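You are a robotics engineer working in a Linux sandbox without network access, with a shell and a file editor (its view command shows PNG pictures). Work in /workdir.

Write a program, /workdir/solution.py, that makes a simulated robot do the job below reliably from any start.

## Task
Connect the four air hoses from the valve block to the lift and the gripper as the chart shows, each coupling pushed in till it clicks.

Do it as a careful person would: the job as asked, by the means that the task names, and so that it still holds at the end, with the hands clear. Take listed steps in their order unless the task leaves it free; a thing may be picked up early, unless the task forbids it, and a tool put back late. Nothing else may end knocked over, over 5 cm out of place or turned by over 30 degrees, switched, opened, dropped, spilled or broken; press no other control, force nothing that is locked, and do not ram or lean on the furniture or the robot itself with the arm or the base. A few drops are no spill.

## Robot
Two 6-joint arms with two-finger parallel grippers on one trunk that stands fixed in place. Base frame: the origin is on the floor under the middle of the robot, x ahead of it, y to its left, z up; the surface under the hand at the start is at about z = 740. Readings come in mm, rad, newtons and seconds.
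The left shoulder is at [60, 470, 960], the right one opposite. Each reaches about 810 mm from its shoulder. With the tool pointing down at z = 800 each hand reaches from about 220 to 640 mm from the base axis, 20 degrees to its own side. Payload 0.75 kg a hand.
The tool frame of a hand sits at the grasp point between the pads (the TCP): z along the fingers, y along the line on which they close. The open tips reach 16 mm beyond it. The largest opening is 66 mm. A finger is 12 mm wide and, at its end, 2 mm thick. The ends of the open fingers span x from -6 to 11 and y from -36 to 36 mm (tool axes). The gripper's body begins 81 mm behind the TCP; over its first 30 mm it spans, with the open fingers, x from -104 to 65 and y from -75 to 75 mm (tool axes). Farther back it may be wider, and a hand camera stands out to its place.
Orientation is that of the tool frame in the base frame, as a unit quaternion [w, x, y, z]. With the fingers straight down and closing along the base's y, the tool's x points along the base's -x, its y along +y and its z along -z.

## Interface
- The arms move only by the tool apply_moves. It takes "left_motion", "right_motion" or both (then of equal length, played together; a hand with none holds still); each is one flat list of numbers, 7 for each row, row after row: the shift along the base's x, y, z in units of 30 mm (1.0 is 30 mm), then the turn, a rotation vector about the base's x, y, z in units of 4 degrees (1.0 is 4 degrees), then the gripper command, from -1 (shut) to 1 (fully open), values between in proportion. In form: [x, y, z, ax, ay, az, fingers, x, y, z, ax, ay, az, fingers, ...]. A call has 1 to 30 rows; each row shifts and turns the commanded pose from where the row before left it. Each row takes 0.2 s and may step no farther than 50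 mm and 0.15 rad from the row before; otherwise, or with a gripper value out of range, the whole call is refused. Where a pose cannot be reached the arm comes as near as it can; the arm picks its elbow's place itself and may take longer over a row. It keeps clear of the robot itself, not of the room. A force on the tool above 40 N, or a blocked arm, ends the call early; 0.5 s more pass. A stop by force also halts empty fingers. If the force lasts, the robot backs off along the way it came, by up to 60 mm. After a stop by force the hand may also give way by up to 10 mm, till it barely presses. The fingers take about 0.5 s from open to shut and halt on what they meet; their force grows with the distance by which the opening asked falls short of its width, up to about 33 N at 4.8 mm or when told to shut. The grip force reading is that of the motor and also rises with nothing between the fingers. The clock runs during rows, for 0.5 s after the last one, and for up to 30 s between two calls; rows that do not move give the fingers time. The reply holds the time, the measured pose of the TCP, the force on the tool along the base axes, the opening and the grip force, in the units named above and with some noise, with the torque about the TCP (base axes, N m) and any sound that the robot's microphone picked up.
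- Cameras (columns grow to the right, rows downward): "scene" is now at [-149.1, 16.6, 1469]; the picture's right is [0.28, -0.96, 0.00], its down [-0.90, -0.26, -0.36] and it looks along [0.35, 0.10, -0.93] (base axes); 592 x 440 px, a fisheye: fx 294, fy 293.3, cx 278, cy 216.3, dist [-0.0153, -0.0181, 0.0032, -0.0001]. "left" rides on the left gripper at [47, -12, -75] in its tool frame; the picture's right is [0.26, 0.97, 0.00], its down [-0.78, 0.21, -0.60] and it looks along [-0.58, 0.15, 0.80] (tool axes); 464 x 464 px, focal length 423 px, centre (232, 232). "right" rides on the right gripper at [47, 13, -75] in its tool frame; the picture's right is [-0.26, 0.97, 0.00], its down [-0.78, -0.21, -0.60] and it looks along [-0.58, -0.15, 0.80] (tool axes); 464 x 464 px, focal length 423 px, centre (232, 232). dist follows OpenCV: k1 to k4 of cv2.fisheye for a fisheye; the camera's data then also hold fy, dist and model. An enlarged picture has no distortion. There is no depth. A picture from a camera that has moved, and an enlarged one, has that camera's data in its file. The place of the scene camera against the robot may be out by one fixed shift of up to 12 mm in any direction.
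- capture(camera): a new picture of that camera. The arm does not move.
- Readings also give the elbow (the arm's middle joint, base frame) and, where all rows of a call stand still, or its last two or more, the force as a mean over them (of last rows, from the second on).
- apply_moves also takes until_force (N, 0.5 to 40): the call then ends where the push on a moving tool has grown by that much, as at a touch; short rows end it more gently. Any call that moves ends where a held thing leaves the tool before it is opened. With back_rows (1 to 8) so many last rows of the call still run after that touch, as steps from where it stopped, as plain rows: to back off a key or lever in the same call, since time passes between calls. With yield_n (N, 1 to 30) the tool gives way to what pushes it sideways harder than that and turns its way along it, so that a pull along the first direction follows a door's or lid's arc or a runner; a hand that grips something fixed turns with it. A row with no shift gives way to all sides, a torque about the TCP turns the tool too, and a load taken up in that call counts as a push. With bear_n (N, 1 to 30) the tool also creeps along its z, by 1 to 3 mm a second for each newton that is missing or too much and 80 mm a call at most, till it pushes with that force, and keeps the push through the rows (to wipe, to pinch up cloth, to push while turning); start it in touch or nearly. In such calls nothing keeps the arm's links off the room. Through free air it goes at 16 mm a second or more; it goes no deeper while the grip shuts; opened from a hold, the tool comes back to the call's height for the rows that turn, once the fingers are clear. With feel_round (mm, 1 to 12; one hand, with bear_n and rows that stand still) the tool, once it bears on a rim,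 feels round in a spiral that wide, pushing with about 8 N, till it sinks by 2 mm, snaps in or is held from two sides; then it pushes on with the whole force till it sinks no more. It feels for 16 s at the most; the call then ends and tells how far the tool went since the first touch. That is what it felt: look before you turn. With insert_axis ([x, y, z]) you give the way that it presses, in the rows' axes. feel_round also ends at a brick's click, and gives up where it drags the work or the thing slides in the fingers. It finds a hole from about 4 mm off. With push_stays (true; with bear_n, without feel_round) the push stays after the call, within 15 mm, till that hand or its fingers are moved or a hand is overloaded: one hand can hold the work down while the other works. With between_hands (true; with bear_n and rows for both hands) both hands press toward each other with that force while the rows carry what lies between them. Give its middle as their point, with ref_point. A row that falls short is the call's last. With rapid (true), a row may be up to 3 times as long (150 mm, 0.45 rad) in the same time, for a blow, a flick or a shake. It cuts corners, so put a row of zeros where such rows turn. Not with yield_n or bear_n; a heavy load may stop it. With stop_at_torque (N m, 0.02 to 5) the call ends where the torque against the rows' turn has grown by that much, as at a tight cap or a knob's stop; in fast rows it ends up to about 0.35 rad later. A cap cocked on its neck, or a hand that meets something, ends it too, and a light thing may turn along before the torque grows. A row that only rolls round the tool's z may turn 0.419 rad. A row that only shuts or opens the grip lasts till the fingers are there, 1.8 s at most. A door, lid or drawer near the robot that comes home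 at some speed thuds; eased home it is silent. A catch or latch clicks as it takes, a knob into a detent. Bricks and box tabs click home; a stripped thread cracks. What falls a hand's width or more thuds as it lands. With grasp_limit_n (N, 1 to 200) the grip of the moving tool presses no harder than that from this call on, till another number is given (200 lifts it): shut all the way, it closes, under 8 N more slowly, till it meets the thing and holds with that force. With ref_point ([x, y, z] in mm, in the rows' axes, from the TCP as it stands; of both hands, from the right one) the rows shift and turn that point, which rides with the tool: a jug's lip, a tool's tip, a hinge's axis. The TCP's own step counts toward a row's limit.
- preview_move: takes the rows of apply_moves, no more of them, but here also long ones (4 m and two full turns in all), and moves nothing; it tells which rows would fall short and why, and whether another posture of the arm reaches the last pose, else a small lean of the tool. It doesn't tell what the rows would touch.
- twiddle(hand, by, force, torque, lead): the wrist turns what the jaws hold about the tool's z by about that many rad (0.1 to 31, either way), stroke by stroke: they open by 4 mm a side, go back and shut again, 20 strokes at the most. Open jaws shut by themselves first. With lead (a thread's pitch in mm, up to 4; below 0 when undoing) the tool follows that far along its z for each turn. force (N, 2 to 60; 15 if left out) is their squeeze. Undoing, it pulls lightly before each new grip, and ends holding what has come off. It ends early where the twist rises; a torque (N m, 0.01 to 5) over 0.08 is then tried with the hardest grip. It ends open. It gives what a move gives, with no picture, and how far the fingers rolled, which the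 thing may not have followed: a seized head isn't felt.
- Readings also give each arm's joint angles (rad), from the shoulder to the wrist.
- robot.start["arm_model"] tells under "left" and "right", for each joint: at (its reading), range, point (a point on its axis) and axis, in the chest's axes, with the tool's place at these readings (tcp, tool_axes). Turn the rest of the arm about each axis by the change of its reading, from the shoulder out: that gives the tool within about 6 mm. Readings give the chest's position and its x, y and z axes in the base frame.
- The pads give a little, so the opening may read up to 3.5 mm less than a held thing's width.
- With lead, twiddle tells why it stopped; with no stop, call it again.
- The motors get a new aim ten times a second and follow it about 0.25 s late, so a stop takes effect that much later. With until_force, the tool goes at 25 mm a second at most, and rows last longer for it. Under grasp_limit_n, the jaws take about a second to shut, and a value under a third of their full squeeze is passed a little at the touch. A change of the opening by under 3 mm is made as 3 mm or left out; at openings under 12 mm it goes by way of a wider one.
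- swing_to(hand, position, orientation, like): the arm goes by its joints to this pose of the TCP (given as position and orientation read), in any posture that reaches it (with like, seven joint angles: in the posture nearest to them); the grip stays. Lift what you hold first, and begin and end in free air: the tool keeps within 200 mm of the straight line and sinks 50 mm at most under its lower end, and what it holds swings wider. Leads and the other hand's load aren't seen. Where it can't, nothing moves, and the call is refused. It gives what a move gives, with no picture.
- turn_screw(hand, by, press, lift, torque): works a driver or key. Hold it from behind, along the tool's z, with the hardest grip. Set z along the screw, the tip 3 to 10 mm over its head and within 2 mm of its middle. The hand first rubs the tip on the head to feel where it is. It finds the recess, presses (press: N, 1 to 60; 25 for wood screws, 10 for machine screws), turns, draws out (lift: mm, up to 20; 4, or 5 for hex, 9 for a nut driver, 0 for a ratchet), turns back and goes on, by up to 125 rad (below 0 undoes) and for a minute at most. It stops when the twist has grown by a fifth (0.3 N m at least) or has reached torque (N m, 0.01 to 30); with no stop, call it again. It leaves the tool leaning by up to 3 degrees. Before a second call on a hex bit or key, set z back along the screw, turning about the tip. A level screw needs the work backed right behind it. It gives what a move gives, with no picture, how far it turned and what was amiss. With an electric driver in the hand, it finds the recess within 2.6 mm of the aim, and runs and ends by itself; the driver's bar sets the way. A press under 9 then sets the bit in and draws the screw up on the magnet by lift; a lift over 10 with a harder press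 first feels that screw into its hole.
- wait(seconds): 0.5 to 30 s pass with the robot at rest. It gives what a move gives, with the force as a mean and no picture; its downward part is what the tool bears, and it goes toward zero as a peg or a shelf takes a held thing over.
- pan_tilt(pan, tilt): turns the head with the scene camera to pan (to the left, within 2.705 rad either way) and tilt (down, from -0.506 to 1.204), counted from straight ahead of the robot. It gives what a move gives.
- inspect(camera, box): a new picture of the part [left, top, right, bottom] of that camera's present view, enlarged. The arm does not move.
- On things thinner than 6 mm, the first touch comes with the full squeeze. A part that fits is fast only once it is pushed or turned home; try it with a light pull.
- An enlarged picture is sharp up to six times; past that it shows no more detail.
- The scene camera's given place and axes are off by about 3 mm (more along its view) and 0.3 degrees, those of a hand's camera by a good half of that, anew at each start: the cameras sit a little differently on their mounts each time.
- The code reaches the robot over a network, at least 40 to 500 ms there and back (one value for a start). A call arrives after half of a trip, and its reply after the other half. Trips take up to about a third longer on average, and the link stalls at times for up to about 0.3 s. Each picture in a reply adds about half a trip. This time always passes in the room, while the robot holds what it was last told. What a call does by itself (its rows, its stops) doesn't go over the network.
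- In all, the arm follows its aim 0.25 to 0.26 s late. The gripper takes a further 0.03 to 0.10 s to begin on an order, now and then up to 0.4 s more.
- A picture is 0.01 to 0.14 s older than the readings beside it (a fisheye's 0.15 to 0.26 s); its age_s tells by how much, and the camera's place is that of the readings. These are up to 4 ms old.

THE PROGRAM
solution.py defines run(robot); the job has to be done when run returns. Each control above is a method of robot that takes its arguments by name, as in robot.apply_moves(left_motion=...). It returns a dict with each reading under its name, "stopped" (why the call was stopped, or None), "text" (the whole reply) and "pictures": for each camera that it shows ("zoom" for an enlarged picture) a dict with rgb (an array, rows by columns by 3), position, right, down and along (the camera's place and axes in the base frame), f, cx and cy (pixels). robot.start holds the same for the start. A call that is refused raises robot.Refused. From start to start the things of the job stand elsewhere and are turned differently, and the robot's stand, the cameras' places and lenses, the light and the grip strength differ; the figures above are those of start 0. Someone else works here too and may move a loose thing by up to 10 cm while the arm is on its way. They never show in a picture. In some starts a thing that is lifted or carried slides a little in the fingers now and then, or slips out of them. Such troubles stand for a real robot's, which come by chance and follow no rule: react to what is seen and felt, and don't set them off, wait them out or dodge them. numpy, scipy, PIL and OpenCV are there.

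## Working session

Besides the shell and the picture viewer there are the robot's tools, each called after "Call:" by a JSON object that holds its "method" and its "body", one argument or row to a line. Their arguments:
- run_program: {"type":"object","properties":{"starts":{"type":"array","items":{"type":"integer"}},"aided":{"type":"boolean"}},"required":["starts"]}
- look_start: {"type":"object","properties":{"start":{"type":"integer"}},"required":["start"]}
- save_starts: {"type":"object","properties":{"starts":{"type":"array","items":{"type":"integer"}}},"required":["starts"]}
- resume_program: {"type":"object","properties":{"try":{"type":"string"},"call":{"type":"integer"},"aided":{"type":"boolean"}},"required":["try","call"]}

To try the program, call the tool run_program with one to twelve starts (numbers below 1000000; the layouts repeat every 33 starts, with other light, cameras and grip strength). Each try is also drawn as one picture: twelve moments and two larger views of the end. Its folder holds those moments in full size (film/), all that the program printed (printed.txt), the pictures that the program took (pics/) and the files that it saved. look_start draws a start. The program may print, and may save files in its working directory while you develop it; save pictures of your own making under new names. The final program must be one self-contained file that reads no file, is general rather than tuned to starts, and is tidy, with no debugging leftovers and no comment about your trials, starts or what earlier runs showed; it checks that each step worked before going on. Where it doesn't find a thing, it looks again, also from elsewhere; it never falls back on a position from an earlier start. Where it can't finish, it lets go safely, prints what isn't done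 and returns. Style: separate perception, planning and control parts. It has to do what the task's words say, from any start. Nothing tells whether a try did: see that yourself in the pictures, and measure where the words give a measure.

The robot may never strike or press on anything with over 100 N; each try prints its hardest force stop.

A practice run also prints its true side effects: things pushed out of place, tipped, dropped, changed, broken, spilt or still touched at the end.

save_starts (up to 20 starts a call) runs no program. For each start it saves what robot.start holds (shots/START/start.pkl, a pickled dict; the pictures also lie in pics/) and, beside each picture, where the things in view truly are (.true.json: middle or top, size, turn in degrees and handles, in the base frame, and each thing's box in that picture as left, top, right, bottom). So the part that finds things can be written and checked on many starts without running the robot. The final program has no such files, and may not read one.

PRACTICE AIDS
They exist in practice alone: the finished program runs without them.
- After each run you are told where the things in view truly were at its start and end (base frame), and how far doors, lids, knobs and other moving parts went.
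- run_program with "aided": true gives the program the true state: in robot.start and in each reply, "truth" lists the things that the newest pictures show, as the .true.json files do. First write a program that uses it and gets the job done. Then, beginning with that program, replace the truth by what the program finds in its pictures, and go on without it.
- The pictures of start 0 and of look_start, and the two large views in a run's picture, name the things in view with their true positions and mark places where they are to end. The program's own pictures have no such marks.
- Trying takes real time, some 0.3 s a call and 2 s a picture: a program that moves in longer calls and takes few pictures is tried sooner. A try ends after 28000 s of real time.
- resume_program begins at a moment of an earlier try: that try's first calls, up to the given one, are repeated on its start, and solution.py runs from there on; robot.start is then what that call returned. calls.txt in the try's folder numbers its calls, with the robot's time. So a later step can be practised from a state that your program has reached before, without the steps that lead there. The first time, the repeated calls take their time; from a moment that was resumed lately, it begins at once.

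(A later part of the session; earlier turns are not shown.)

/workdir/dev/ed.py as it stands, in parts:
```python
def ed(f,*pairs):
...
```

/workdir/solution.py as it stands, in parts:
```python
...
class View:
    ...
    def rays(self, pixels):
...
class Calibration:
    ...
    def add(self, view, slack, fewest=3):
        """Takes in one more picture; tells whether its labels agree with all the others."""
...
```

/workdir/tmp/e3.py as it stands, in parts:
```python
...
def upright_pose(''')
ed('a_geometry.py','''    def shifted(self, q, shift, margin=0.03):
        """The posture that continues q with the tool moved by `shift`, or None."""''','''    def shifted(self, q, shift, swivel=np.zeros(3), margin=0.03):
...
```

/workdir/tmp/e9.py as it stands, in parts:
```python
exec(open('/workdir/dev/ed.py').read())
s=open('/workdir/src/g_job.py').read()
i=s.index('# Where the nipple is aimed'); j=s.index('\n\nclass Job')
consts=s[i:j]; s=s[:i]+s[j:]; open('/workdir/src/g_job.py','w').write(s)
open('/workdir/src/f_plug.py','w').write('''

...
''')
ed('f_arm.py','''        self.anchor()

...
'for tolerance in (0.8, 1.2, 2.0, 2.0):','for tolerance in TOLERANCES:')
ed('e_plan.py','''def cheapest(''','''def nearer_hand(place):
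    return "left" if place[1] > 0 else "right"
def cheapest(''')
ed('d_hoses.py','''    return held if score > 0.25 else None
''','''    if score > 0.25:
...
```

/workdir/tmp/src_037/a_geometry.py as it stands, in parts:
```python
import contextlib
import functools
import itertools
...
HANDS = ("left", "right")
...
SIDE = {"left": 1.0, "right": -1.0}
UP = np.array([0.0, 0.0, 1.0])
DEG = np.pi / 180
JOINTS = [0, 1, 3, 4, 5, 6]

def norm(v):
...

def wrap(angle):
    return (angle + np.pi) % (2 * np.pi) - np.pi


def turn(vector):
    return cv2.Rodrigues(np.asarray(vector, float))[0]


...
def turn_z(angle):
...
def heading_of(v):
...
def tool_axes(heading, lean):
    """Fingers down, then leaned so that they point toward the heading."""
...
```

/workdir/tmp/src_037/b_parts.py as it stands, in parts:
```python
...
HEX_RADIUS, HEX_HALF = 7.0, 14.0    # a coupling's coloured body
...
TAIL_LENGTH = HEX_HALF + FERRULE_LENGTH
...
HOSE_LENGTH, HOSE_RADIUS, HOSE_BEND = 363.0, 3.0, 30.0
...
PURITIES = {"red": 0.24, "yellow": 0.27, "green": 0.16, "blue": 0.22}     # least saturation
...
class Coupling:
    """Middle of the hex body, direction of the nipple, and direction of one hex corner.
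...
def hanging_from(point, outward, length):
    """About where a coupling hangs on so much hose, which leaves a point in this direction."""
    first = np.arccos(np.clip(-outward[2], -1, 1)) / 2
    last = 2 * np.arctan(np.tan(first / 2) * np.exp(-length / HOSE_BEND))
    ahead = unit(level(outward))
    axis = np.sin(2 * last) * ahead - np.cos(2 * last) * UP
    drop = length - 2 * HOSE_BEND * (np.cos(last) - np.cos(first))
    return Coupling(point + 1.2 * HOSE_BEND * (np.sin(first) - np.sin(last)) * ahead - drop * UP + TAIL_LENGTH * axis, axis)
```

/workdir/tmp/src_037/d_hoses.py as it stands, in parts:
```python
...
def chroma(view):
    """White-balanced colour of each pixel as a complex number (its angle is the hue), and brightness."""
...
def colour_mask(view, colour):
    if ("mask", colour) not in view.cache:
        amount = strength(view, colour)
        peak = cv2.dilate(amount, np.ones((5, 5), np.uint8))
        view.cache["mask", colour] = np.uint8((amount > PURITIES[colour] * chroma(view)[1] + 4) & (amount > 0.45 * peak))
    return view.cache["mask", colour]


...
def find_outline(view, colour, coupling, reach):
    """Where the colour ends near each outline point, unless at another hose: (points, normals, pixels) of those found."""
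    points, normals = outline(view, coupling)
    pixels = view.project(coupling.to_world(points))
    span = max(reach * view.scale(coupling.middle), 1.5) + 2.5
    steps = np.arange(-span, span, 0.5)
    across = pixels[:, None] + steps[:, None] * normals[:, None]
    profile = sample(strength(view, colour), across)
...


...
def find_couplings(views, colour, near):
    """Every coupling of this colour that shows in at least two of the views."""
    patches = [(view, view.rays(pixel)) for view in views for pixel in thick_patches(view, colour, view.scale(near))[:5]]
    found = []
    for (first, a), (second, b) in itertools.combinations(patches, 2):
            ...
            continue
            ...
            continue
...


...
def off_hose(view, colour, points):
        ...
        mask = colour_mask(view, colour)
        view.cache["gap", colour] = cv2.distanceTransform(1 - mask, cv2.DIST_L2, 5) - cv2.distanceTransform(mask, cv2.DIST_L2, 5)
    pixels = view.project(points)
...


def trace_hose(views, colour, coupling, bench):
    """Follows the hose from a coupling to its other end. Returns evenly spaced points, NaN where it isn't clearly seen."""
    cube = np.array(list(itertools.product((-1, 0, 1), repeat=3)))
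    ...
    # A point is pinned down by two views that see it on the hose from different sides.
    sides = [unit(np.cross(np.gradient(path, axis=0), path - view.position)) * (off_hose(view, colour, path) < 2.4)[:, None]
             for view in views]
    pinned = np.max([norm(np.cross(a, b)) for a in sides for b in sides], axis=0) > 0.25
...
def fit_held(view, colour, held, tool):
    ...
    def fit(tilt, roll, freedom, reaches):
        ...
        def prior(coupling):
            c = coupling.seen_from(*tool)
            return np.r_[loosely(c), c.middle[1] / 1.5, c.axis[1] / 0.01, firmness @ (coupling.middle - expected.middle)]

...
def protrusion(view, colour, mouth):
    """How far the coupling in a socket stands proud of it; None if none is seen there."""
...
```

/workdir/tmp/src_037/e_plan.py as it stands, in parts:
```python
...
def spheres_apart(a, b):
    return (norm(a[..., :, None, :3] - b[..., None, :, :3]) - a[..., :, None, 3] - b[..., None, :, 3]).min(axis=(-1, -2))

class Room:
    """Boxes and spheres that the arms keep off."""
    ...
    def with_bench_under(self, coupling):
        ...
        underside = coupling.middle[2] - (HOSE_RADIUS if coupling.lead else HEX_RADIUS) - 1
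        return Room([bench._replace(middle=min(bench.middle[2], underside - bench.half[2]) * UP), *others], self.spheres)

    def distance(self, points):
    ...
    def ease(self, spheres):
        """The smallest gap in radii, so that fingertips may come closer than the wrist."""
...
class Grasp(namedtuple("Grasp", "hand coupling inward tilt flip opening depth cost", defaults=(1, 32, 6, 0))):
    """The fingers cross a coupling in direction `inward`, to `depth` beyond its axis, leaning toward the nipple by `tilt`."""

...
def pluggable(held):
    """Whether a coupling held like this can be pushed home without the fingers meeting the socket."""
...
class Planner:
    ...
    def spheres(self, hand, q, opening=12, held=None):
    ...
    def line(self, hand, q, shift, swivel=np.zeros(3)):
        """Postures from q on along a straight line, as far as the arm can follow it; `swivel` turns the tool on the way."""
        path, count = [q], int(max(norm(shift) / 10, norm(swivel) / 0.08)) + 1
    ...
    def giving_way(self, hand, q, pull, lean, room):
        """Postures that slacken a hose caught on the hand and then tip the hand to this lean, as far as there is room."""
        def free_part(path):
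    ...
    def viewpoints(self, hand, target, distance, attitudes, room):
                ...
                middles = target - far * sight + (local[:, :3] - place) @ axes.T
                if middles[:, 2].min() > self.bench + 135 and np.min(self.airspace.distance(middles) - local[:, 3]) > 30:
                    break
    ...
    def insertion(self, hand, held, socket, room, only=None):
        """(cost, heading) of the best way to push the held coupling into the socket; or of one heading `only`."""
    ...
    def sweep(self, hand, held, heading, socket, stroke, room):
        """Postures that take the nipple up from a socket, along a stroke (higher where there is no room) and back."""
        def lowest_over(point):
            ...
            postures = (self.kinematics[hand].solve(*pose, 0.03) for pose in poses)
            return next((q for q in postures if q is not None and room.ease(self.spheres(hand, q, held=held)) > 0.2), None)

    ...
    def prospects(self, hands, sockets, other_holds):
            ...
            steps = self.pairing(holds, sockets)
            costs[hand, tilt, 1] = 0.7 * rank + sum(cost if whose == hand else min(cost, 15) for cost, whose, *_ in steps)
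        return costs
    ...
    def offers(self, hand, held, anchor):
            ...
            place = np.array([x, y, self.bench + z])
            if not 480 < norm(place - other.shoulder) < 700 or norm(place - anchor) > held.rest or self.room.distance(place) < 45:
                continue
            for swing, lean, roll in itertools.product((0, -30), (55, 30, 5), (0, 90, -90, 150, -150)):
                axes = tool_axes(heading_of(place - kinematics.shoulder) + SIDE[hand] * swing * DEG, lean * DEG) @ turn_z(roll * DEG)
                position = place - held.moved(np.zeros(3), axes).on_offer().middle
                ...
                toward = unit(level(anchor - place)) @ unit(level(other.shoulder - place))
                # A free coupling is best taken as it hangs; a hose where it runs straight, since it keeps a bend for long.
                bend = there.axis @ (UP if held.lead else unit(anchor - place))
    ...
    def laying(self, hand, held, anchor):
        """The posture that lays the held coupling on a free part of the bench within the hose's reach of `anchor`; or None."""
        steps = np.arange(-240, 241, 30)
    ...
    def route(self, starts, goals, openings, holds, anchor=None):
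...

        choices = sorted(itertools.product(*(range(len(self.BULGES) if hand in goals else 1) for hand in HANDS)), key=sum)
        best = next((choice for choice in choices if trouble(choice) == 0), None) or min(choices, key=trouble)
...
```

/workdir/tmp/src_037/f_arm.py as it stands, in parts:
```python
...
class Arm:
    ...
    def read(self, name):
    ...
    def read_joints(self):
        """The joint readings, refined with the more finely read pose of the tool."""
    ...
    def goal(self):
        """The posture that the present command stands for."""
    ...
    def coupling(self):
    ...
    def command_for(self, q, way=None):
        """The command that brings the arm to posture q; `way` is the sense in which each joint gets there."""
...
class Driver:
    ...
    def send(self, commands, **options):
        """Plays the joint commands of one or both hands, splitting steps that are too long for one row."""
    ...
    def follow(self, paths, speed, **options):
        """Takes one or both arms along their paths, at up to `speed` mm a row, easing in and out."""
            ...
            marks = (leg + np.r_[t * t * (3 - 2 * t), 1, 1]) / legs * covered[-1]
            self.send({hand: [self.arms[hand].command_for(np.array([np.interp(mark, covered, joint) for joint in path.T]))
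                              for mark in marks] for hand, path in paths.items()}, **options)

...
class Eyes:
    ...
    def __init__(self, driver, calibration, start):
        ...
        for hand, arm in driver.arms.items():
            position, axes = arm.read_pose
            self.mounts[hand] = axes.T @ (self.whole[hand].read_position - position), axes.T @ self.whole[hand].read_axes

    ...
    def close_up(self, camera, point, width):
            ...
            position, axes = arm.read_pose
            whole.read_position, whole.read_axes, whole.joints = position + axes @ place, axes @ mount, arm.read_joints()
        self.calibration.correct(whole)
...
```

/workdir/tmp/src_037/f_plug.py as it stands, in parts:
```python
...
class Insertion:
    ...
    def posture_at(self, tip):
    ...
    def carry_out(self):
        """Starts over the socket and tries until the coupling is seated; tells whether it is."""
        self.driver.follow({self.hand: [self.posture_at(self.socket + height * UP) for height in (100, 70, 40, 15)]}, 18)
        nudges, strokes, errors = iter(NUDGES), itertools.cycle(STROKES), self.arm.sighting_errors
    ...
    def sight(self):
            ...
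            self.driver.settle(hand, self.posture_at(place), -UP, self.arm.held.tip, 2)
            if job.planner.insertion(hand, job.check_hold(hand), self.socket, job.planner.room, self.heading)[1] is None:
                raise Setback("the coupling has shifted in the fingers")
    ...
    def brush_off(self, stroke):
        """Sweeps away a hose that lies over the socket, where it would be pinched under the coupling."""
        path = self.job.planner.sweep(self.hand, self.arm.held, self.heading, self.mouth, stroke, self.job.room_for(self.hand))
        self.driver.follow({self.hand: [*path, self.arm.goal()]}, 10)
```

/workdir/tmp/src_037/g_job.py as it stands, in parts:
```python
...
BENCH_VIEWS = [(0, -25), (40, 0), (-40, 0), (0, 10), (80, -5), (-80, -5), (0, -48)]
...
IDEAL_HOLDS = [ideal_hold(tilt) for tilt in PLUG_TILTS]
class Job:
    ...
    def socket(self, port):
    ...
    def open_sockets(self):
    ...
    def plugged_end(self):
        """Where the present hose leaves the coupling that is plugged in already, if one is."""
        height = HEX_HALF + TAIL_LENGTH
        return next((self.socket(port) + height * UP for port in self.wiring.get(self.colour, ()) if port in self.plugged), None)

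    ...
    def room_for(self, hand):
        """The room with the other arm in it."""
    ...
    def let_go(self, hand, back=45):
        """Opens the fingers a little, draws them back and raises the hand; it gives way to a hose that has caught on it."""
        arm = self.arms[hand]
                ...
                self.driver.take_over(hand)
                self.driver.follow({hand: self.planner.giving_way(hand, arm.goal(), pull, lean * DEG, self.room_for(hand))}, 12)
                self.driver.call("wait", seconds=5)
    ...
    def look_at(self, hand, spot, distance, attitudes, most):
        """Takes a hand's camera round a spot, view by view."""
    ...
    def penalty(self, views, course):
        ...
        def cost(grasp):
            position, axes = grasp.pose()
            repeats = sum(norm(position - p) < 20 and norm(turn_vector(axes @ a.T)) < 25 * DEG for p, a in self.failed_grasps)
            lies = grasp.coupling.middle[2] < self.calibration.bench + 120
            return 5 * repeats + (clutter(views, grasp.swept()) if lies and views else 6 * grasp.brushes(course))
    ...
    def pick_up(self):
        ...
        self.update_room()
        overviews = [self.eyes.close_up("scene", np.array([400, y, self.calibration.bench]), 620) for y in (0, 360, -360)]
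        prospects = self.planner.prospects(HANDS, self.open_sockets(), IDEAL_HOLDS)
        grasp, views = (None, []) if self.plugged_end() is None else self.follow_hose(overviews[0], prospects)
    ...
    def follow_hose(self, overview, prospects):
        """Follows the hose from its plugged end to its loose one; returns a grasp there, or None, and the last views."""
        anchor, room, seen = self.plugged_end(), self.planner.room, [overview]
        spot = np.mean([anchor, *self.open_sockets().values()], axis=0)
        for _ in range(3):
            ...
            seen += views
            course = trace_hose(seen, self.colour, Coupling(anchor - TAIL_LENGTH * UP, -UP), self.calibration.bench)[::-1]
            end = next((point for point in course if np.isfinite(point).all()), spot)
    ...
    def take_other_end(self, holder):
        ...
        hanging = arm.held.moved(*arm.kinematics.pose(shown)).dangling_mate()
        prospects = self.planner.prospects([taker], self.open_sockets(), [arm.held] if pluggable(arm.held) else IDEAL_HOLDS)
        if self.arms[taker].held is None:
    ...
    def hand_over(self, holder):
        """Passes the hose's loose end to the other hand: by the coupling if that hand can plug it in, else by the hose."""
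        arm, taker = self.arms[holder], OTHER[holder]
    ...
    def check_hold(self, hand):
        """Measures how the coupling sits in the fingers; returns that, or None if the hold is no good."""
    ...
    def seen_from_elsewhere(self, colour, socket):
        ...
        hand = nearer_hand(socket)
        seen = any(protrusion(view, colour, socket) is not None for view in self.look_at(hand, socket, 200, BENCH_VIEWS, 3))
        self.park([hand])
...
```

```bash
cd /workdir; cat > tmp/e10.py <<'E'
exec(open('/workdir/dev/ed.py').read())
ed('a_geometry.py','import contextlib\n','''"""Connects the four air hoses from the valve block to the lift and the gripper, as the chart shows.

The head's camera finds the blocks and reads the chart; the blocks' labels then calibrate the hands' cameras.
Each hose is lifted by one coupling, caught at the other by the second hand, and pushed home at both ends
until the latches click. A last look checks that all couplings are seated.
"""

import contextlib
''',
'JOINTS = [0, 1, 3, 4, 5, 6]','JOINTS = [0, 1, 3, 4, 5, 6]         # those of an arm\'s seven readings that belong to its six joints',
('def wrap(','def turn(vector'),'')
ed('b_parts.py','''    return Coupling(point + 1.2 * HOSE_BEND * (np.sin(first) - np.sin(last)) * ahead - drop * UP + TAIL_LENGTH * axis, axis)''',
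'''    overhang = 1.2 * HOSE_BEND * (np.sin(first) - np.sin(last))
    return Coupling(point + overhang * ahead - drop * UP + TAIL_LENGTH * axis, axis)''')
ed('d_hoses.py',
'''        view.cache["mask", colour] = np.uint8((amount > PURITIES[colour] * chroma(view)[1] + 4) & (amount > 0.45 * peak))''',
'''        saturated = amount > PURITIES[colour] * chroma(view)[1] + 4
        view.cache["mask", colour] = np.uint8(saturated & (amount > 0.45 * peak))''',
'unless at another hose: (points, normals, pixels) of those found.','unless at another hose: (points, normals, pixels).',
'''    patches = [(view, view.rays(pixel)) for view in views for pixel''','''    patches = [(view, view.rays(pixel))
               for view in views for pixel''',
'''        view.cache["gap", colour] = cv2.distanceTransform(1 - mask, cv2.DIST_L2, 5) - cv2.distanceTransform(mask, cv2.DIST_L2, 5)''',
'''        outside, inside = (cv2.distanceTransform(part, cv2.DIST_L2, 5) for part in (1 - mask, mask))
        view.cache["gap", colour] = outside - inside''',
"to its other end. Returns evenly spaced points, NaN where it isn't clearly seen.","to its other end: evenly spaced points, NaN where it isn't clearly seen.",
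'''path - view.position)) * (off_hose''','''path - view.position))
             * (off_hose''',
'''            return np.r_[loosely(c), c.middle[1] / 1.5, c.axis[1] / 0.01, firmness @ (coupling.middle - expected.middle)]''',
'''            shift = coupling.middle - expected.middle
            return np.r_[loosely(c), c.middle[1] / 1.5, c.axis[1] / 0.01, firmness @ shift]''')
ed('e_plan.py',
'''    return (norm(a[..., :, None, :3] - b[..., None, :, :3]) - a[..., :, None, 3] - b[..., None, :, 3]).min(axis=(-1, -2))''',
'''    a, b = a[..., :, None, :], b[..., None, :, :]
    return (norm(a[..., :3] - b[..., :3]) - a[..., 3] - b[..., 3]).min(axis=(-1, -2))''',
'''        return Room([bench._replace(middle=min(bench.middle[2], underside - bench.half[2]) * UP), *others], self.spheres)''',
'''        lowered = bench._replace(middle=min(bench.middle[2], underside - bench.half[2]) * UP)
        return Room([lowered, *others], self.spheres)''',
'in direction `inward`, to `depth` beyond its axis, leaning toward the nipple by `tilt`.','along `inward`, to `depth` beyond its axis, leaning to the nipple by `tilt`.',
'as far as the arm can follow it; `swivel` turns the tool on the way.','as far as the arm follows it; `swivel` turns the tool meanwhile.',
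'a hose caught on the hand and then tip the hand to this lean, as far as there is room.','a hose caught on the hand, then tip the hand to this lean where there is room.',
'''                if middles[:, 2].min() > self.bench + 135 and np.min(self.airspace.distance(middles) - local[:, 3]) > 30:''',
'''                if middles[:, 2].min() > self.bench + 135 and min(self.airspace.distance(middles) - local[:, 3]) > 30:''',
'''            return next((q for q in postures if q is not None and room.ease(self.spheres(hand, q, held=held)) > 0.2), None)''',
'''            free = (q for q in postures if q is not None and room.ease(self.spheres(hand, q, held=held)) > 0.2)
            return next(free, None)''',
'''            costs[hand, tilt, 1] = 0.7 * rank + sum(cost if whose == hand else min(cost, 15) for cost, whose, *_ in steps)''',
'''            total = sum(cost if whose == hand else min(cost, 15) for cost, whose, *_ in steps)
            costs[hand, tilt, 1] = 0.7 * rank + total''',
'''            if not 480 < norm(place - other.shoulder) < 700 or norm(place - anchor) > held.rest or self.room.distance(place) < 45:''',
'''            in_reach = 480 < norm(place - other.shoulder) < 700 and norm(place - anchor) <= held.rest
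            if not in_reach or self.room.distance(place) < 45:''',
'''                axes = tool_axes(heading_of(place - kinematics.shoulder) + SIDE[hand] * swing * DEG, lean * DEG) @ turn_z(roll * DEG)''',
'''                heading = heading_of(place - kinematics.shoulder) + SIDE[hand] * swing * DEG
                axes = tool_axes(heading, lean * DEG) @ turn_z(roll * DEG)''',
'since it keeps a bend for long.','since bends stay in it.',
"The posture that lays the held coupling on a free part of the bench within the hose's reach of `anchor`; or None.","The posture that lays the held coupling on free bench within the hose's reach of `anchor`; or None.",
'''        choices = sorted(itertools.product(*(range(len(self.BULGES) if hand in goals else 1) for hand in HANDS)), key=sum)''',
'''        bulges = (range(len(self.BULGES) if hand in goals else 1) for hand in HANDS)
        choices = sorted(itertools.product(*bulges), key=sum)''')
ed('f_arm.py',
'''            self.send({hand: [self.arms[hand].command_for(np.array([np.interp(mark, covered, joint) for joint in path.T]))
                              for mark in marks] for hand, path in paths.items()}, **options)''',
'''            postures = {hand: np.array([np.interp(marks, covered, joint) for joint in path.T]).T
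                        for hand, path in paths.items()}
            self.send({hand: [self.arms[hand].command_for(q) for q in postures[hand]] for hand in paths}, **options)''',
'''            position, axes = arm.read_pose
            self.mounts[hand] = axes.T @ (self.whole[hand].read_position - position), axes.T @ self.whole[hand].read_axes''',
'''            (position, axes), view = arm.read_pose, self.whole[hand]
            self.mounts[hand] = axes.T @ (view.read_position - position), axes.T @ view.read_axes''',
'''            whole.read_position, whole.read_axes, whole.joints = position + axes @ place, axes @ mount, arm.read_joints()''',
'''            whole.read_position, whole.read_axes = position + axes @ place, axes @ mount
            whole.joints = arm.read_joints()''')
ed('f_plug.py',
'''        self.driver.follow({self.hand: [self.posture_at(self.socket + height * UP) for height in (100, 70, 40, 15)]}, 18)''',
'''        descent = [self.posture_at(self.socket + height * UP) for height in (100, 70, 40, 15)]
        self.driver.follow({self.hand: descent}, 18)''',
'''            if job.planner.insertion(hand, job.check_hold(hand), self.socket''','''            held = job.check_hold(hand)
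            if job.planner.insertion(hand, held, self.socket''',
'''        path = self.job.planner.sweep(self.hand, self.arm.held, self.heading, self.mouth, stroke, self.job.room_for(self.hand))''',
'''        room = self.job.room_for(self.hand)
        path = self.job.planner.sweep(self.hand, self.arm.held, self.heading, self.mouth, stroke, room)''')
ed('g_job.py',
'''        height = HEX_HALF + TAIL_LENGTH
        return next((self.socket(port) + height * UP for port in self.wiring.get(self.colour, ()) if port in self.plugged), None)''',
'''        ports, height = self.wiring.get(self.colour, ()), HEX_HALF + TAIL_LENGTH
        return next((self.socket(port) + height * UP for port in ports if port in self.plugged), None)''',
'raises the hand; it gives way to a hose that has caught on it.','raises the hand, giving way to a hose that catches on it.',
'''                self.driver.follow({hand: self.planner.giving_way(hand, arm.goal(), pull, lean * DEG, self.room_for(hand))}, 12)''',
'''                path = self.planner.giving_way(hand, arm.goal(), pull, lean * DEG, self.room_for(hand))
                self.driver.follow({hand: path}, 12)''',
''' < 25 * DEG for p, a in self.failed_grasps)''',''' < 25 * DEG
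                          for p, a in self.failed_grasps)''',
'''self.calibration.bench]), 620) for y in''','''self.calibration.bench]), 620)
                     for y in''',
'returns a grasp there, or None, and the last views.','returns a grasp there, or None, and views.',
'''            course = trace_hose(seen, self.colour, Coupling(anchor - TAIL_LENGTH * UP, -UP), self.calibration.bench)[::-1]''',
'''            course = trace_hose(seen, self.colour, plugged, self.calibration.bench)[::-1]''',
'''        spot = np.mean([anchor,''','''        plugged = Coupling(anchor - TAIL_LENGTH * UP, -UP)
        spot = np.mean([anchor,''',
'''        prospects = self.planner.prospects([taker], self.open_sockets(), [arm.held] if pluggable(arm.held) else IDEAL_HOLDS)''',
'''        holds = [arm.held] if pluggable(arm.held) else IDEAL_HOLDS
        prospects = self.planner.prospects([taker], self.open_sockets(), holds)''',
"Passes the hose's loose end to the other hand: by the coupling if that hand can plug it in, else by the hose.","Passes the loose end to the other hand: by the coupling if that hand can plug it in, else by the hose.",
'''        seen = any(protrusion(view, colour, socket) is not None for view in self.look_at(hand, socket, 200, BENCH_VIEWS, 3))''',
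'''        views = self.look_at(hand, socket, 200, BENCH_VIEWS, 3)
        seen = any(protrusion(view, colour, socket) is not None for view in views)''')
E
python3 tmp/e10.py; awk 'length>120{print FILENAME":"FNR":"$0}' src/*.py; ./mk.sh final; sed -n '/^def fit_held/,/^def find_socket/p' solution.py; grep -n "#" solution.py | grep -v "=====" | sed 's/  */ /g' | cut -c1-170; grep -n "open(\|pickle\|truth\|/workdir" solution.py
```

```text
def fit_held(view, colour, held, tool):
    """The pose, in the tool's frame, of the coupling between the fingers; or None."""
    expected = held.moved(*tool)
    # With a hose across the coupling, the picture doesn't tell how far away it is.
    covered = hose_across(view, colour, expected.to_world(outline(view, expected)[0]))
    firmness = 10 * covered * unit(expected.middle - view.position)

    def fit(tilt, roll, freedom, reaches):
        guess = held.nudged(np.r_[0, 0, 0, roll * held.axis + [0, tilt, 0]] * DEG)
        loosely = near_to(guess, 3.0, freedom)

        def prior(coupling):
            c = coupling.seen_from(*tool)
            shift = coupling.middle - expected.middle
            return np.r_[loosely(c), c.middle[1] / 1.5, c.axis[1] / 0.01, firmness @ shift]

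        coupling = fit_coupling([view], colour, guess.moved(*tool), prior, reaches)
        return agreement(view, colour, coupling) - 0.005 * abs(tilt), coupling.seen_from(*tool)

    rough = [(tilt, roll, 0.03, (8, 4, 2, 1, 0.5)) for tilt in (0, 12, -12) for roll in (0, 20, -20)]
    fine = [(tilt, 0, 0.15, (1, 0.5, 0.3, 0.3)) for tilt in (4, -4)]
    for trials in (rough, fine):
        score, held = max((fit(*trial) for trial in trials), key=lambda result: result[0])
    if score > 0.25:
        return held
    return expected.seen_from(*tool) if covered else None


def protrusion(view, colour, mouth):
    """How far the coupling in a socket stands proud of it; None if none is seen there."""
    def prior(coupling):
        return np.r_[(coupling.along(HEX_HALF) - mouth)[:2] / 0.3, coupling.axis[:2] / 0.02]

    def fit(height, roll, reaches):
        guess = Coupling(mouth + (HEX_HALF + height) * UP, -UP, direction(roll * DEG))
        return fit_coupling([view], colour, guess, prior, reaches)

    starts = [(0, (1, 0.8))] + [(height, (4, 2.5, 1.5, 0.8)) for height in (0, 4, 8)]
    fits = [fit(height, roll, reaches) for height, reaches in starts for roll in (0, 30)]
    best = max(fits, key=lambda coupling: agreement(view, colour, coupling))
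    return best.middle[2] - mouth[2] - HEX_HALF if support(view, colour, best) > 0.3 else None


def find_socket(view, expected):
23:# Geometry (mm and rad)
31:JOINTS = [0, 1, 3, 4, 5, 6] # those of an arm's seven readings that belong to its six joints
170:# The parts of the job
173:BENCH_Z = 740.0 # nominal; refined by the calibration
174:BLOCK_HEIGHT = 40.3 # bench to the labels on a block's top
176:RING_RADIUS = 3.85 # the bright ring round a socket's bore
177:HEX_RADIUS, HEX_HALF = 7.0, 14.0 # a coupling's coloured body
184:HANDY_LEAD, LONGEST_LEAD = 35.0, 215.0 # how far behind a coupling its hose is gripped
187:PURITIES = {"red": 0.24, "yellow": 0.27, "green": 0.16, "blue": 0.22} # least saturation
189:# A block's frame lies in the middle of its row of port labels, x toward the sockets.
330:# Perception: pictures, labels, blocks and calibration
557:# Perception: colours and couplings
620: # An end face shows. The metal on it hides part of its far edge; there the colour ends at the metal's foot.
758: # A loose coupling lies flat or hangs; it doesn't point upward.
779: # Deep inside a patch of the colour is no proof of a hose.
792: points = paths[:, -1:] + 1.03 * TRACE_STEP * turned # the search zigzags a little
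803: # A point is pinned down by two views that see it on the hose from different sides.
850: # With a hose across the coupling, the picture doesn't tell how far away it is.
912:# Perception: the chart
979:# Planning: obstacles
984:ARCH_HEIGHT = 160.0 # of plugged hoses over the bench
985:TRAVEL_HEIGHT = 210.0 # of the TCP over the bench
986:CLEAR_HEIGHT = 265.0 # of the TCP over the bench; no plugged hose reaches so high
987:HOVER_HEIGHT = 125.0 # of a nipple over its socket
988:SLACK = 50.0 # left in a hose whose two ends are carried apart
990:MOST_FOLD = 2.55 # of the elbow; beyond it the hand may meet its own arm
991:MOST_ACROSS = 1.3 # of the first joint; beyond it the arm reaches round behind the other hand
995:HOPELESS = 100.0 # the cost of what can't be done
1071:# Planning: grasps, insertions and routes
1143: self.airspace = self.room # the room with the arches of the plugged hoses in it
1216: # The command for a push lies well below the hand; it has to be off the robot's stand and within reach.
1297: # A steep piece is hard to place from above.
1322: # A slack hose, and one that runs toward the other hand, gets in that hand's way.
1324: # A free coupling is best taken as it hangs; a hose where it runs straight, since bends stay in it.
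1419:# Control: arms
1422:FIRM_GAP = 10.0, 13.6 # what the fingers read on a hex body, from across its flats to across its corners
1429: STIFFNESS = np.array([58.0, 280.0, 240.0, 57.0, 57.0, 57.0]) * 1000 # N mm for one rad
1435: self.held = None # the coupling between the fingers, in the tool's frame
1436: self.firm = False # whether it is held well enough for plugging
1437: self.stops = 0 # how often the arm has been stopped since it took hold
1438: self.way_back = None # if the last move was stopped: the direction from which the hand came
1439: self.sighting_errors = [] # where bores were felt, from where this hand's camera had placed them
1634:# Control: cameras
1651: # A hand's picture also tells where that hand has come to rest since the last reading.
1682:# Control: plugging in
1685:# Where the nipple is aimed in one try after another, along and across the line of sight.
1688:# Strokes of the nipple, in mm from a socket, that brush another hose off it.
1693:BORE_DEPTH = 4.5 # a nipple that has sunk so far is in the bore
1703: self.mouth = socket # the socket as the hand's camera places it
1704: self.covered = False # whether another hose shows at the socket
1705: self.drift = 0.4 * direction(heading) # how far from its aim the nipple tends to come down
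1772: # The click comes as the catch is passed, a little before the coupling is seated.
1800:# The job
1806:# For one try after another to get off a hose: the hand's lean (degrees), and the pull (N) at which it gives way again.
1808:PATIENCE = 900.0 # seconds for one hose in one round
1809:TOLERANCES = (0.8, 1.2, 2.0, 2.0) # how far a coupling may seem to stand proud, after one round and another
1810:UNMEASURED = 1.0 # what is assumed of a coupling whose seat is hidden
1828: # ---- What is known
1855: # ---- Moving
1905: # ---- Getting to know the bench
1948: # ---- Taking hold
2047: # Whichever hand takes the hose passes it on, best to a hand that can plug it in.
2109: # The hose is stiff enough to stay standing in an arch; tipped sideways it falls over.
2175: # ---- Plugging in
2237: # ---- The order of things
2250: # A hand takes its end anew: by the coupling if it can plug it in, else by the hose, for passing it on.
```

```bash
cd /workdir && wc -l solution.py && python3 -c "import ast,sys; ast.parse(open('solution.py').read())" && (python3 -m pyflakes solution.py || true) && diff -r src tmp/src_037 | head -300
```

```text
2334 solution.py
diff -r src/a_geometry.py tmp/src_037/a_geometry.py
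1,7d0
< """Connects the four air hoses from the valve block to the lift and the gripper, as the chart shows.
< 
< The head's camera finds the blocks and reads the chart; the blocks' labels then calibrate the hands' cameras.
< Each hose is lifted by one coupling, caught at the other by the second hand, and pushed home at both ends
< until the latches click. A last look checks that all couplings are seated.
< """
< 
31c24
< JOINTS = [0, 1, 3, 4, 5, 6]         # those of an arm's seven readings that belong to its six joints
---
> JOINTS = [0, 1, 3, 4, 5, 6]
40a34,37
> 
> 
> def wrap(angle):
>     return (angle + np.pi) % (2 * np.pi) - np.pi
diff -r src/b_parts.py tmp/src_037/b_parts.py
159,160c159
<     overhang = 1.2 * HOSE_BEND * (np.sin(first) - np.sin(last))
<     return Coupling(point + overhang * ahead - drop * UP + TAIL_LENGTH * axis, axis)
---
>     return Coupling(point + 1.2 * HOSE_BEND * (np.sin(first) - np.sin(last)) * ahead - drop * UP + TAIL_LENGTH * axis, axis)
diff -r src/d_hoses.py tmp/src_037/d_hoses.py
37,38c37
<         saturated = amount > PURITIES[colour] * chroma(view)[1] + 4
<         view.cache["mask", colour] = np.uint8(saturated & (amount > 0.45 * peak))
---
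>         view.cache["mask", colour] = np.uint8((amount > PURITIES[colour] * chroma(view)[1] + 4) & (amount > 0.45 * peak))
79c78
<     """Where the colour ends near each outline point, unless at another hose: (points, normals, pixels)."""
---
>     """Where the colour ends near each outline point, unless at another hose: (points, normals, pixels) of those found."""
191,192c190
<     patches = [(view, view.rays(pixel))
<                for view in views for pixel in thick_patches(view, colour, view.scale(near))[:5]]
---
>     patches = [(view, view.rays(pixel)) for view in views for pixel in thick_patches(view, colour, view.scale(near))[:5]]
222,223c220
<         outside, inside = (cv2.distanceTransform(part, cv2.DIST_L2, 5) for part in (1 - mask, mask))
<         view.cache["gap", colour] = outside - inside
---
>         view.cache["gap", colour] = cv2.distanceTransform(1 - mask, cv2.DIST_L2, 5) - cv2.distanceTransform(mask, cv2.DIST_L2, 5)
231c228
<     """Follows the hose from a coupling to its other end: evenly spaced points, NaN where it isn't clearly seen."""
---
>     """Follows the hose from a coupling to its other end. Returns evenly spaced points, NaN where it isn't clearly seen."""
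251,252c248
<     sides = [unit(np.cross(np.gradient(path, axis=0), path - view.position))
<              * (off_hose(view, colour, path) < 2.4)[:, None]
---
>     sides = [unit(np.cross(np.gradient(path, axis=0), path - view.position)) * (off_hose(view, colour, path) < 2.4)[:, None]
307,308c303
<             shift = coupling.middle - expected.middle
<             return np.r_[loosely(c), c.middle[1] / 1.5, c.axis[1] / 0.01, firmness @ shift]
---
>             return np.r_[loosely(c), c.middle[1] / 1.5, c.axis[1] / 0.01, firmness @ (coupling.middle - expected.middle)]
diff -r src/e_plan.py tmp/src_037/e_plan.py
44,45c44
<     a, b = a[..., :, None, :], b[..., None, :, :]
<     return (norm(a[..., :3] - b[..., :3]) - a[..., 3] - b[..., 3]).min(axis=(-1, -2))
---
>     return (norm(a[..., :, None, :3] - b[..., None, :, :3]) - a[..., :, None, 3] - b[..., None, :, 3]).min(axis=(-1, -2))
78,79c77
<         lowered = bench._replace(middle=min(bench.middle[2], underside - bench.half[2]) * UP)
<         return Room([lowered, *others], self.spheres)
---
>         return Room([bench._replace(middle=min(bench.middle[2], underside - bench.half[2]) * UP), *others], self.spheres)
100c98
<     """The fingers cross a coupling along `inward`, to `depth` beyond its axis, leaning to the nipple by `tilt`."""
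---
>     """The fingers cross a coupling in direction `inward`, to `depth` beyond its axis, leaning toward the nipple by `tilt`."""
179c177
<         """Postures from q on along a straight line, as far as the arm follows it; `swivel` turns the tool meanwhile."""
---
>         """Postures from q on along a straight line, as far as the arm can follow it; `swivel` turns the tool on the way."""
192c190
<         """Postures that slacken a hose caught on the hand, then tip the hand to this lean where there is room."""
---
>         """Postures that slacken a hose caught on the hand and then tip the hand to this lean, as far as there is room."""
218c216
<                 if middles[:, 2].min() > self.bench + 135 and min(self.airspace.distance(middles) - local[:, 3]) > 30:
---
>                 if middles[:, 2].min() > self.bench + 135 and np.min(self.airspace.distance(middles) - local[:, 3]) > 30:
254,255c252
<             free = (q for q in postures if q is not None and room.ease(self.spheres(hand, q, held=held)) > 0.2)
<             return next(free, None)
---
>             return next((q for q in postures if q is not None and room.ease(self.spheres(hand, q, held=held)) > 0.2), None)
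282,283c279
<             total = sum(cost if whose == hand else min(cost, 15) for cost, whose, *_ in steps)
<             costs[hand, tilt, 1] = 0.7 * rank + total
---
>             costs[hand, tilt, 1] = 0.7 * rank + sum(cost if whose == hand else min(cost, 15) for cost, whose, *_ in steps)
335,336c331
<             in_reach = 480 < norm(place - other.shoulder) < 700 and norm(place - anchor) <= held.rest
<             if not in_reach or self.room.distance(place) < 45:
---
>             if not 480 < norm(place - other.shoulder) < 700 or norm(place - anchor) > held.rest or self.room.distance(place) < 45:
339,340c334
<                 heading = heading_of(place - kinematics.shoulder) + SIDE[hand] * swing * DEG
<                 axes = tool_axes(heading, lean * DEG) @ turn_z(roll * DEG)
---
>                 axes = tool_axes(heading_of(place - kinematics.shoulder) + SIDE[hand] * swing * DEG, lean * DEG) @ turn_z(roll * DEG)
349c343
<                 # A free coupling is best taken as it hangs; a hose where it runs straight, since bends stay in it.
---
>                 # A free coupling is best taken as it hangs; a hose where it runs straight, since it keeps a bend for long.
393c387
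<         """The posture that lays the held coupling on free bench within the hose's reach of `anchor`; or None."""
---
>         """The posture that lays the held coupling on a free part of the bench within the hose's reach of `anchor`; or None."""
435,436c429
<         bulges = (range(len(self.BULGES) if hand in goals else 1) for hand in HANDS)
<         choices = sorted(itertools.product(*bulges), key=sum)
---
>         choices = sorted(itertools.product(*(range(len(self.BULGES) if hand in goals else 1) for hand in HANDS)), key=sum)
diff -r src/f_arm.py tmp/src_037/f_arm.py
160,162c160,161
<             postures = {hand: np.array([np.interp(marks, covered, joint) for joint in path.T]).T
<                         for hand, path in paths.items()}
<             self.send({hand: [self.arms[hand].command_for(q) for q in postures[hand]] for hand in paths}, **options)
---
>             self.send({hand: [self.arms[hand].command_for(np.array([np.interp(mark, covered, joint) for joint in path.T]))
>                               for mark in marks] for hand, path in paths.items()}, **options)
230,231c229,230
<             (position, axes), view = arm.read_pose, self.whole[hand]
<             self.mounts[hand] = axes.T @ (view.read_position - position), axes.T @ view.read_axes
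---
>             position, axes = arm.read_pose
>             self.mounts[hand] = axes.T @ (self.whole[hand].read_position - position), axes.T @ self.whole[hand].read_axes
257,258c256
<             whole.read_position, whole.read_axes = position + axes @ place, axes @ mount
<             whole.joints = arm.read_joints()
---
>             whole.read_position, whole.read_axes, whole.joints = position + axes @ place, axes @ mount, arm.read_joints()
diff -r src/f_plug.py tmp/src_037/f_plug.py
34,35c34
<         descent = [self.posture_at(self.socket + height * UP) for height in (100, 70, 40, 15)]
<         self.driver.follow({self.hand: descent}, 18)
---
>         self.driver.follow({self.hand: [self.posture_at(self.socket + height * UP) for height in (100, 70, 40, 15)]}, 18)
60,61c59
<             held = job.check_hold(hand)
<             if job.planner.insertion(hand, held, self.socket, job.planner.room, self.heading)[1] is None:
---
>             if job.planner.insertion(hand, job.check_hold(hand), self.socket, job.planner.room, self.heading)[1] is None:
116,117c114
<         room = self.job.room_for(self.hand)
<         path = self.job.planner.sweep(self.hand, self.arm.held, self.heading, self.mouth, stroke, room)
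---
>         path = self.job.planner.sweep(self.hand, self.arm.held, self.heading, self.mouth, stroke, self.job.room_for(self.hand))
diff -r src/g_job.py tmp/src_037/g_job.py
42,43c42,43
<         ports, height = self.wiring.get(self.colour, ()), HEX_HALF + TAIL_LENGTH
<         return next((self.socket(port) + height * UP for port in ports if port in self.plugged), None)
---
>         height = HEX_HALF + TAIL_LENGTH
>         return next((self.socket(port) + height * UP for port in self.wiring.get(self.colour, ()) if port in self.plugged), None)
83c83
<         """Opens the fingers a little, draws them back and raises the hand, giving way to a hose that catches on it."""
---
>         """Opens the fingers a little, draws them back and raises the hand; it gives way to a hose that has caught on it."""
92,93c92
<                 path = self.planner.giving_way(hand, arm.goal(), pull, lean * DEG, self.room_for(hand))
<                 self.driver.follow({hand: path}, 12)
---
>                 self.driver.follow({hand: self.planner.giving_way(hand, arm.goal(), pull, lean * DEG, self.room_for(hand))}, 12)
191,192c190
<             repeats = sum(norm(position - p) < 20 and norm(turn_vector(axes @ a.T)) < 25 * DEG
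<                           for p, a in self.failed_grasps)
---
>             repeats = sum(norm(position - p) < 20 and norm(turn_vector(axes @ a.T)) < 25 * DEG for p, a in self.failed_grasps)
213,214c211
<         overviews = [self.eyes.close_up("scene", np.array([400, y, self.calibration.bench]), 620)
<                      for y in (0, 360, -360)]
---
>         overviews = [self.eyes.close_up("scene", np.array([400, y, self.calibration.bench]), 620) for y in (0, 360, -360)]
239c236
<         """Follows the hose from its plugged end to its loose one; returns a grasp there, or None, and views."""
---
>         """Follows the hose from its plugged end to its loose one; returns a grasp there, or None, and the last views."""
241d237
<         plugged = Coupling(anchor - TAIL_LENGTH * UP, -UP)
246c242
<             course = trace_hose(seen, self.colour, plugged, self.calibration.bench)[::-1]
---
>             course = trace_hose(seen, self.colour, Coupling(anchor - TAIL_LENGTH * UP, -UP), self.calibration.bench)[::-1]
300,301c296
<         holds = [arm.held] if pluggable(arm.held) else IDEAL_HOLDS
<         prospects = self.planner.prospects([taker], self.open_sockets(), holds)
---
>         prospects = self.planner.prospects([taker], self.open_sockets(), [arm.held] if pluggable(arm.held) else IDEAL_HOLDS)
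329c324
<         """Passes the loose end to the other hand: by the coupling if that hand can plug it in, else by the hose."""
---
>         """Passes the hose's loose end to the other hand: by the coupling if that hand can plug it in, else by the hose."""
422,423c417
<         views = self.look_at(hand, socket, 200, BENCH_VIEWS, 3)
<         seen = any(protrusion(view, colour, socket) is not None for view in views)
---
>         seen = any(protrusion(view, colour, socket) is not None for view in self.look_at(hand, socket, 200, BENCH_VIEWS, 3))
python3.13: No module named pyflakes
```

```bash
cd /workdir && cat > tmp/undef.py <<'E'
import symtable, builtins
src=open('solution.py').read()
t=symtable.symtable(src,'s','exec')
top={s.get_name() for s in t.get_symbols() if s.is_assigned() or s.is_imported() or s.is_namespace()}
used=set()
def walk(t):
    for s in t.get_symbols():
        if s.is_referenced() and (s.is_global() or t.get_type()=='module' or str(t.get_type()).endswith('MODULE')):
            used.add(s.get_name())
            if s.get_name() not in top and not hasattr(builtins,s.get_name()): print('undefined',s.get_name(),t.get_name(),t.get_lineno())
    for c in t.get_children(): walk(c)
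walk(t)
print('unused',sorted(top-used))
E
python3 tmp/undef.py; python3 -c "import solution"; cp solution.py tmp/solution_final1.py
```

```text
unused ['cKDTree', 'run']
```

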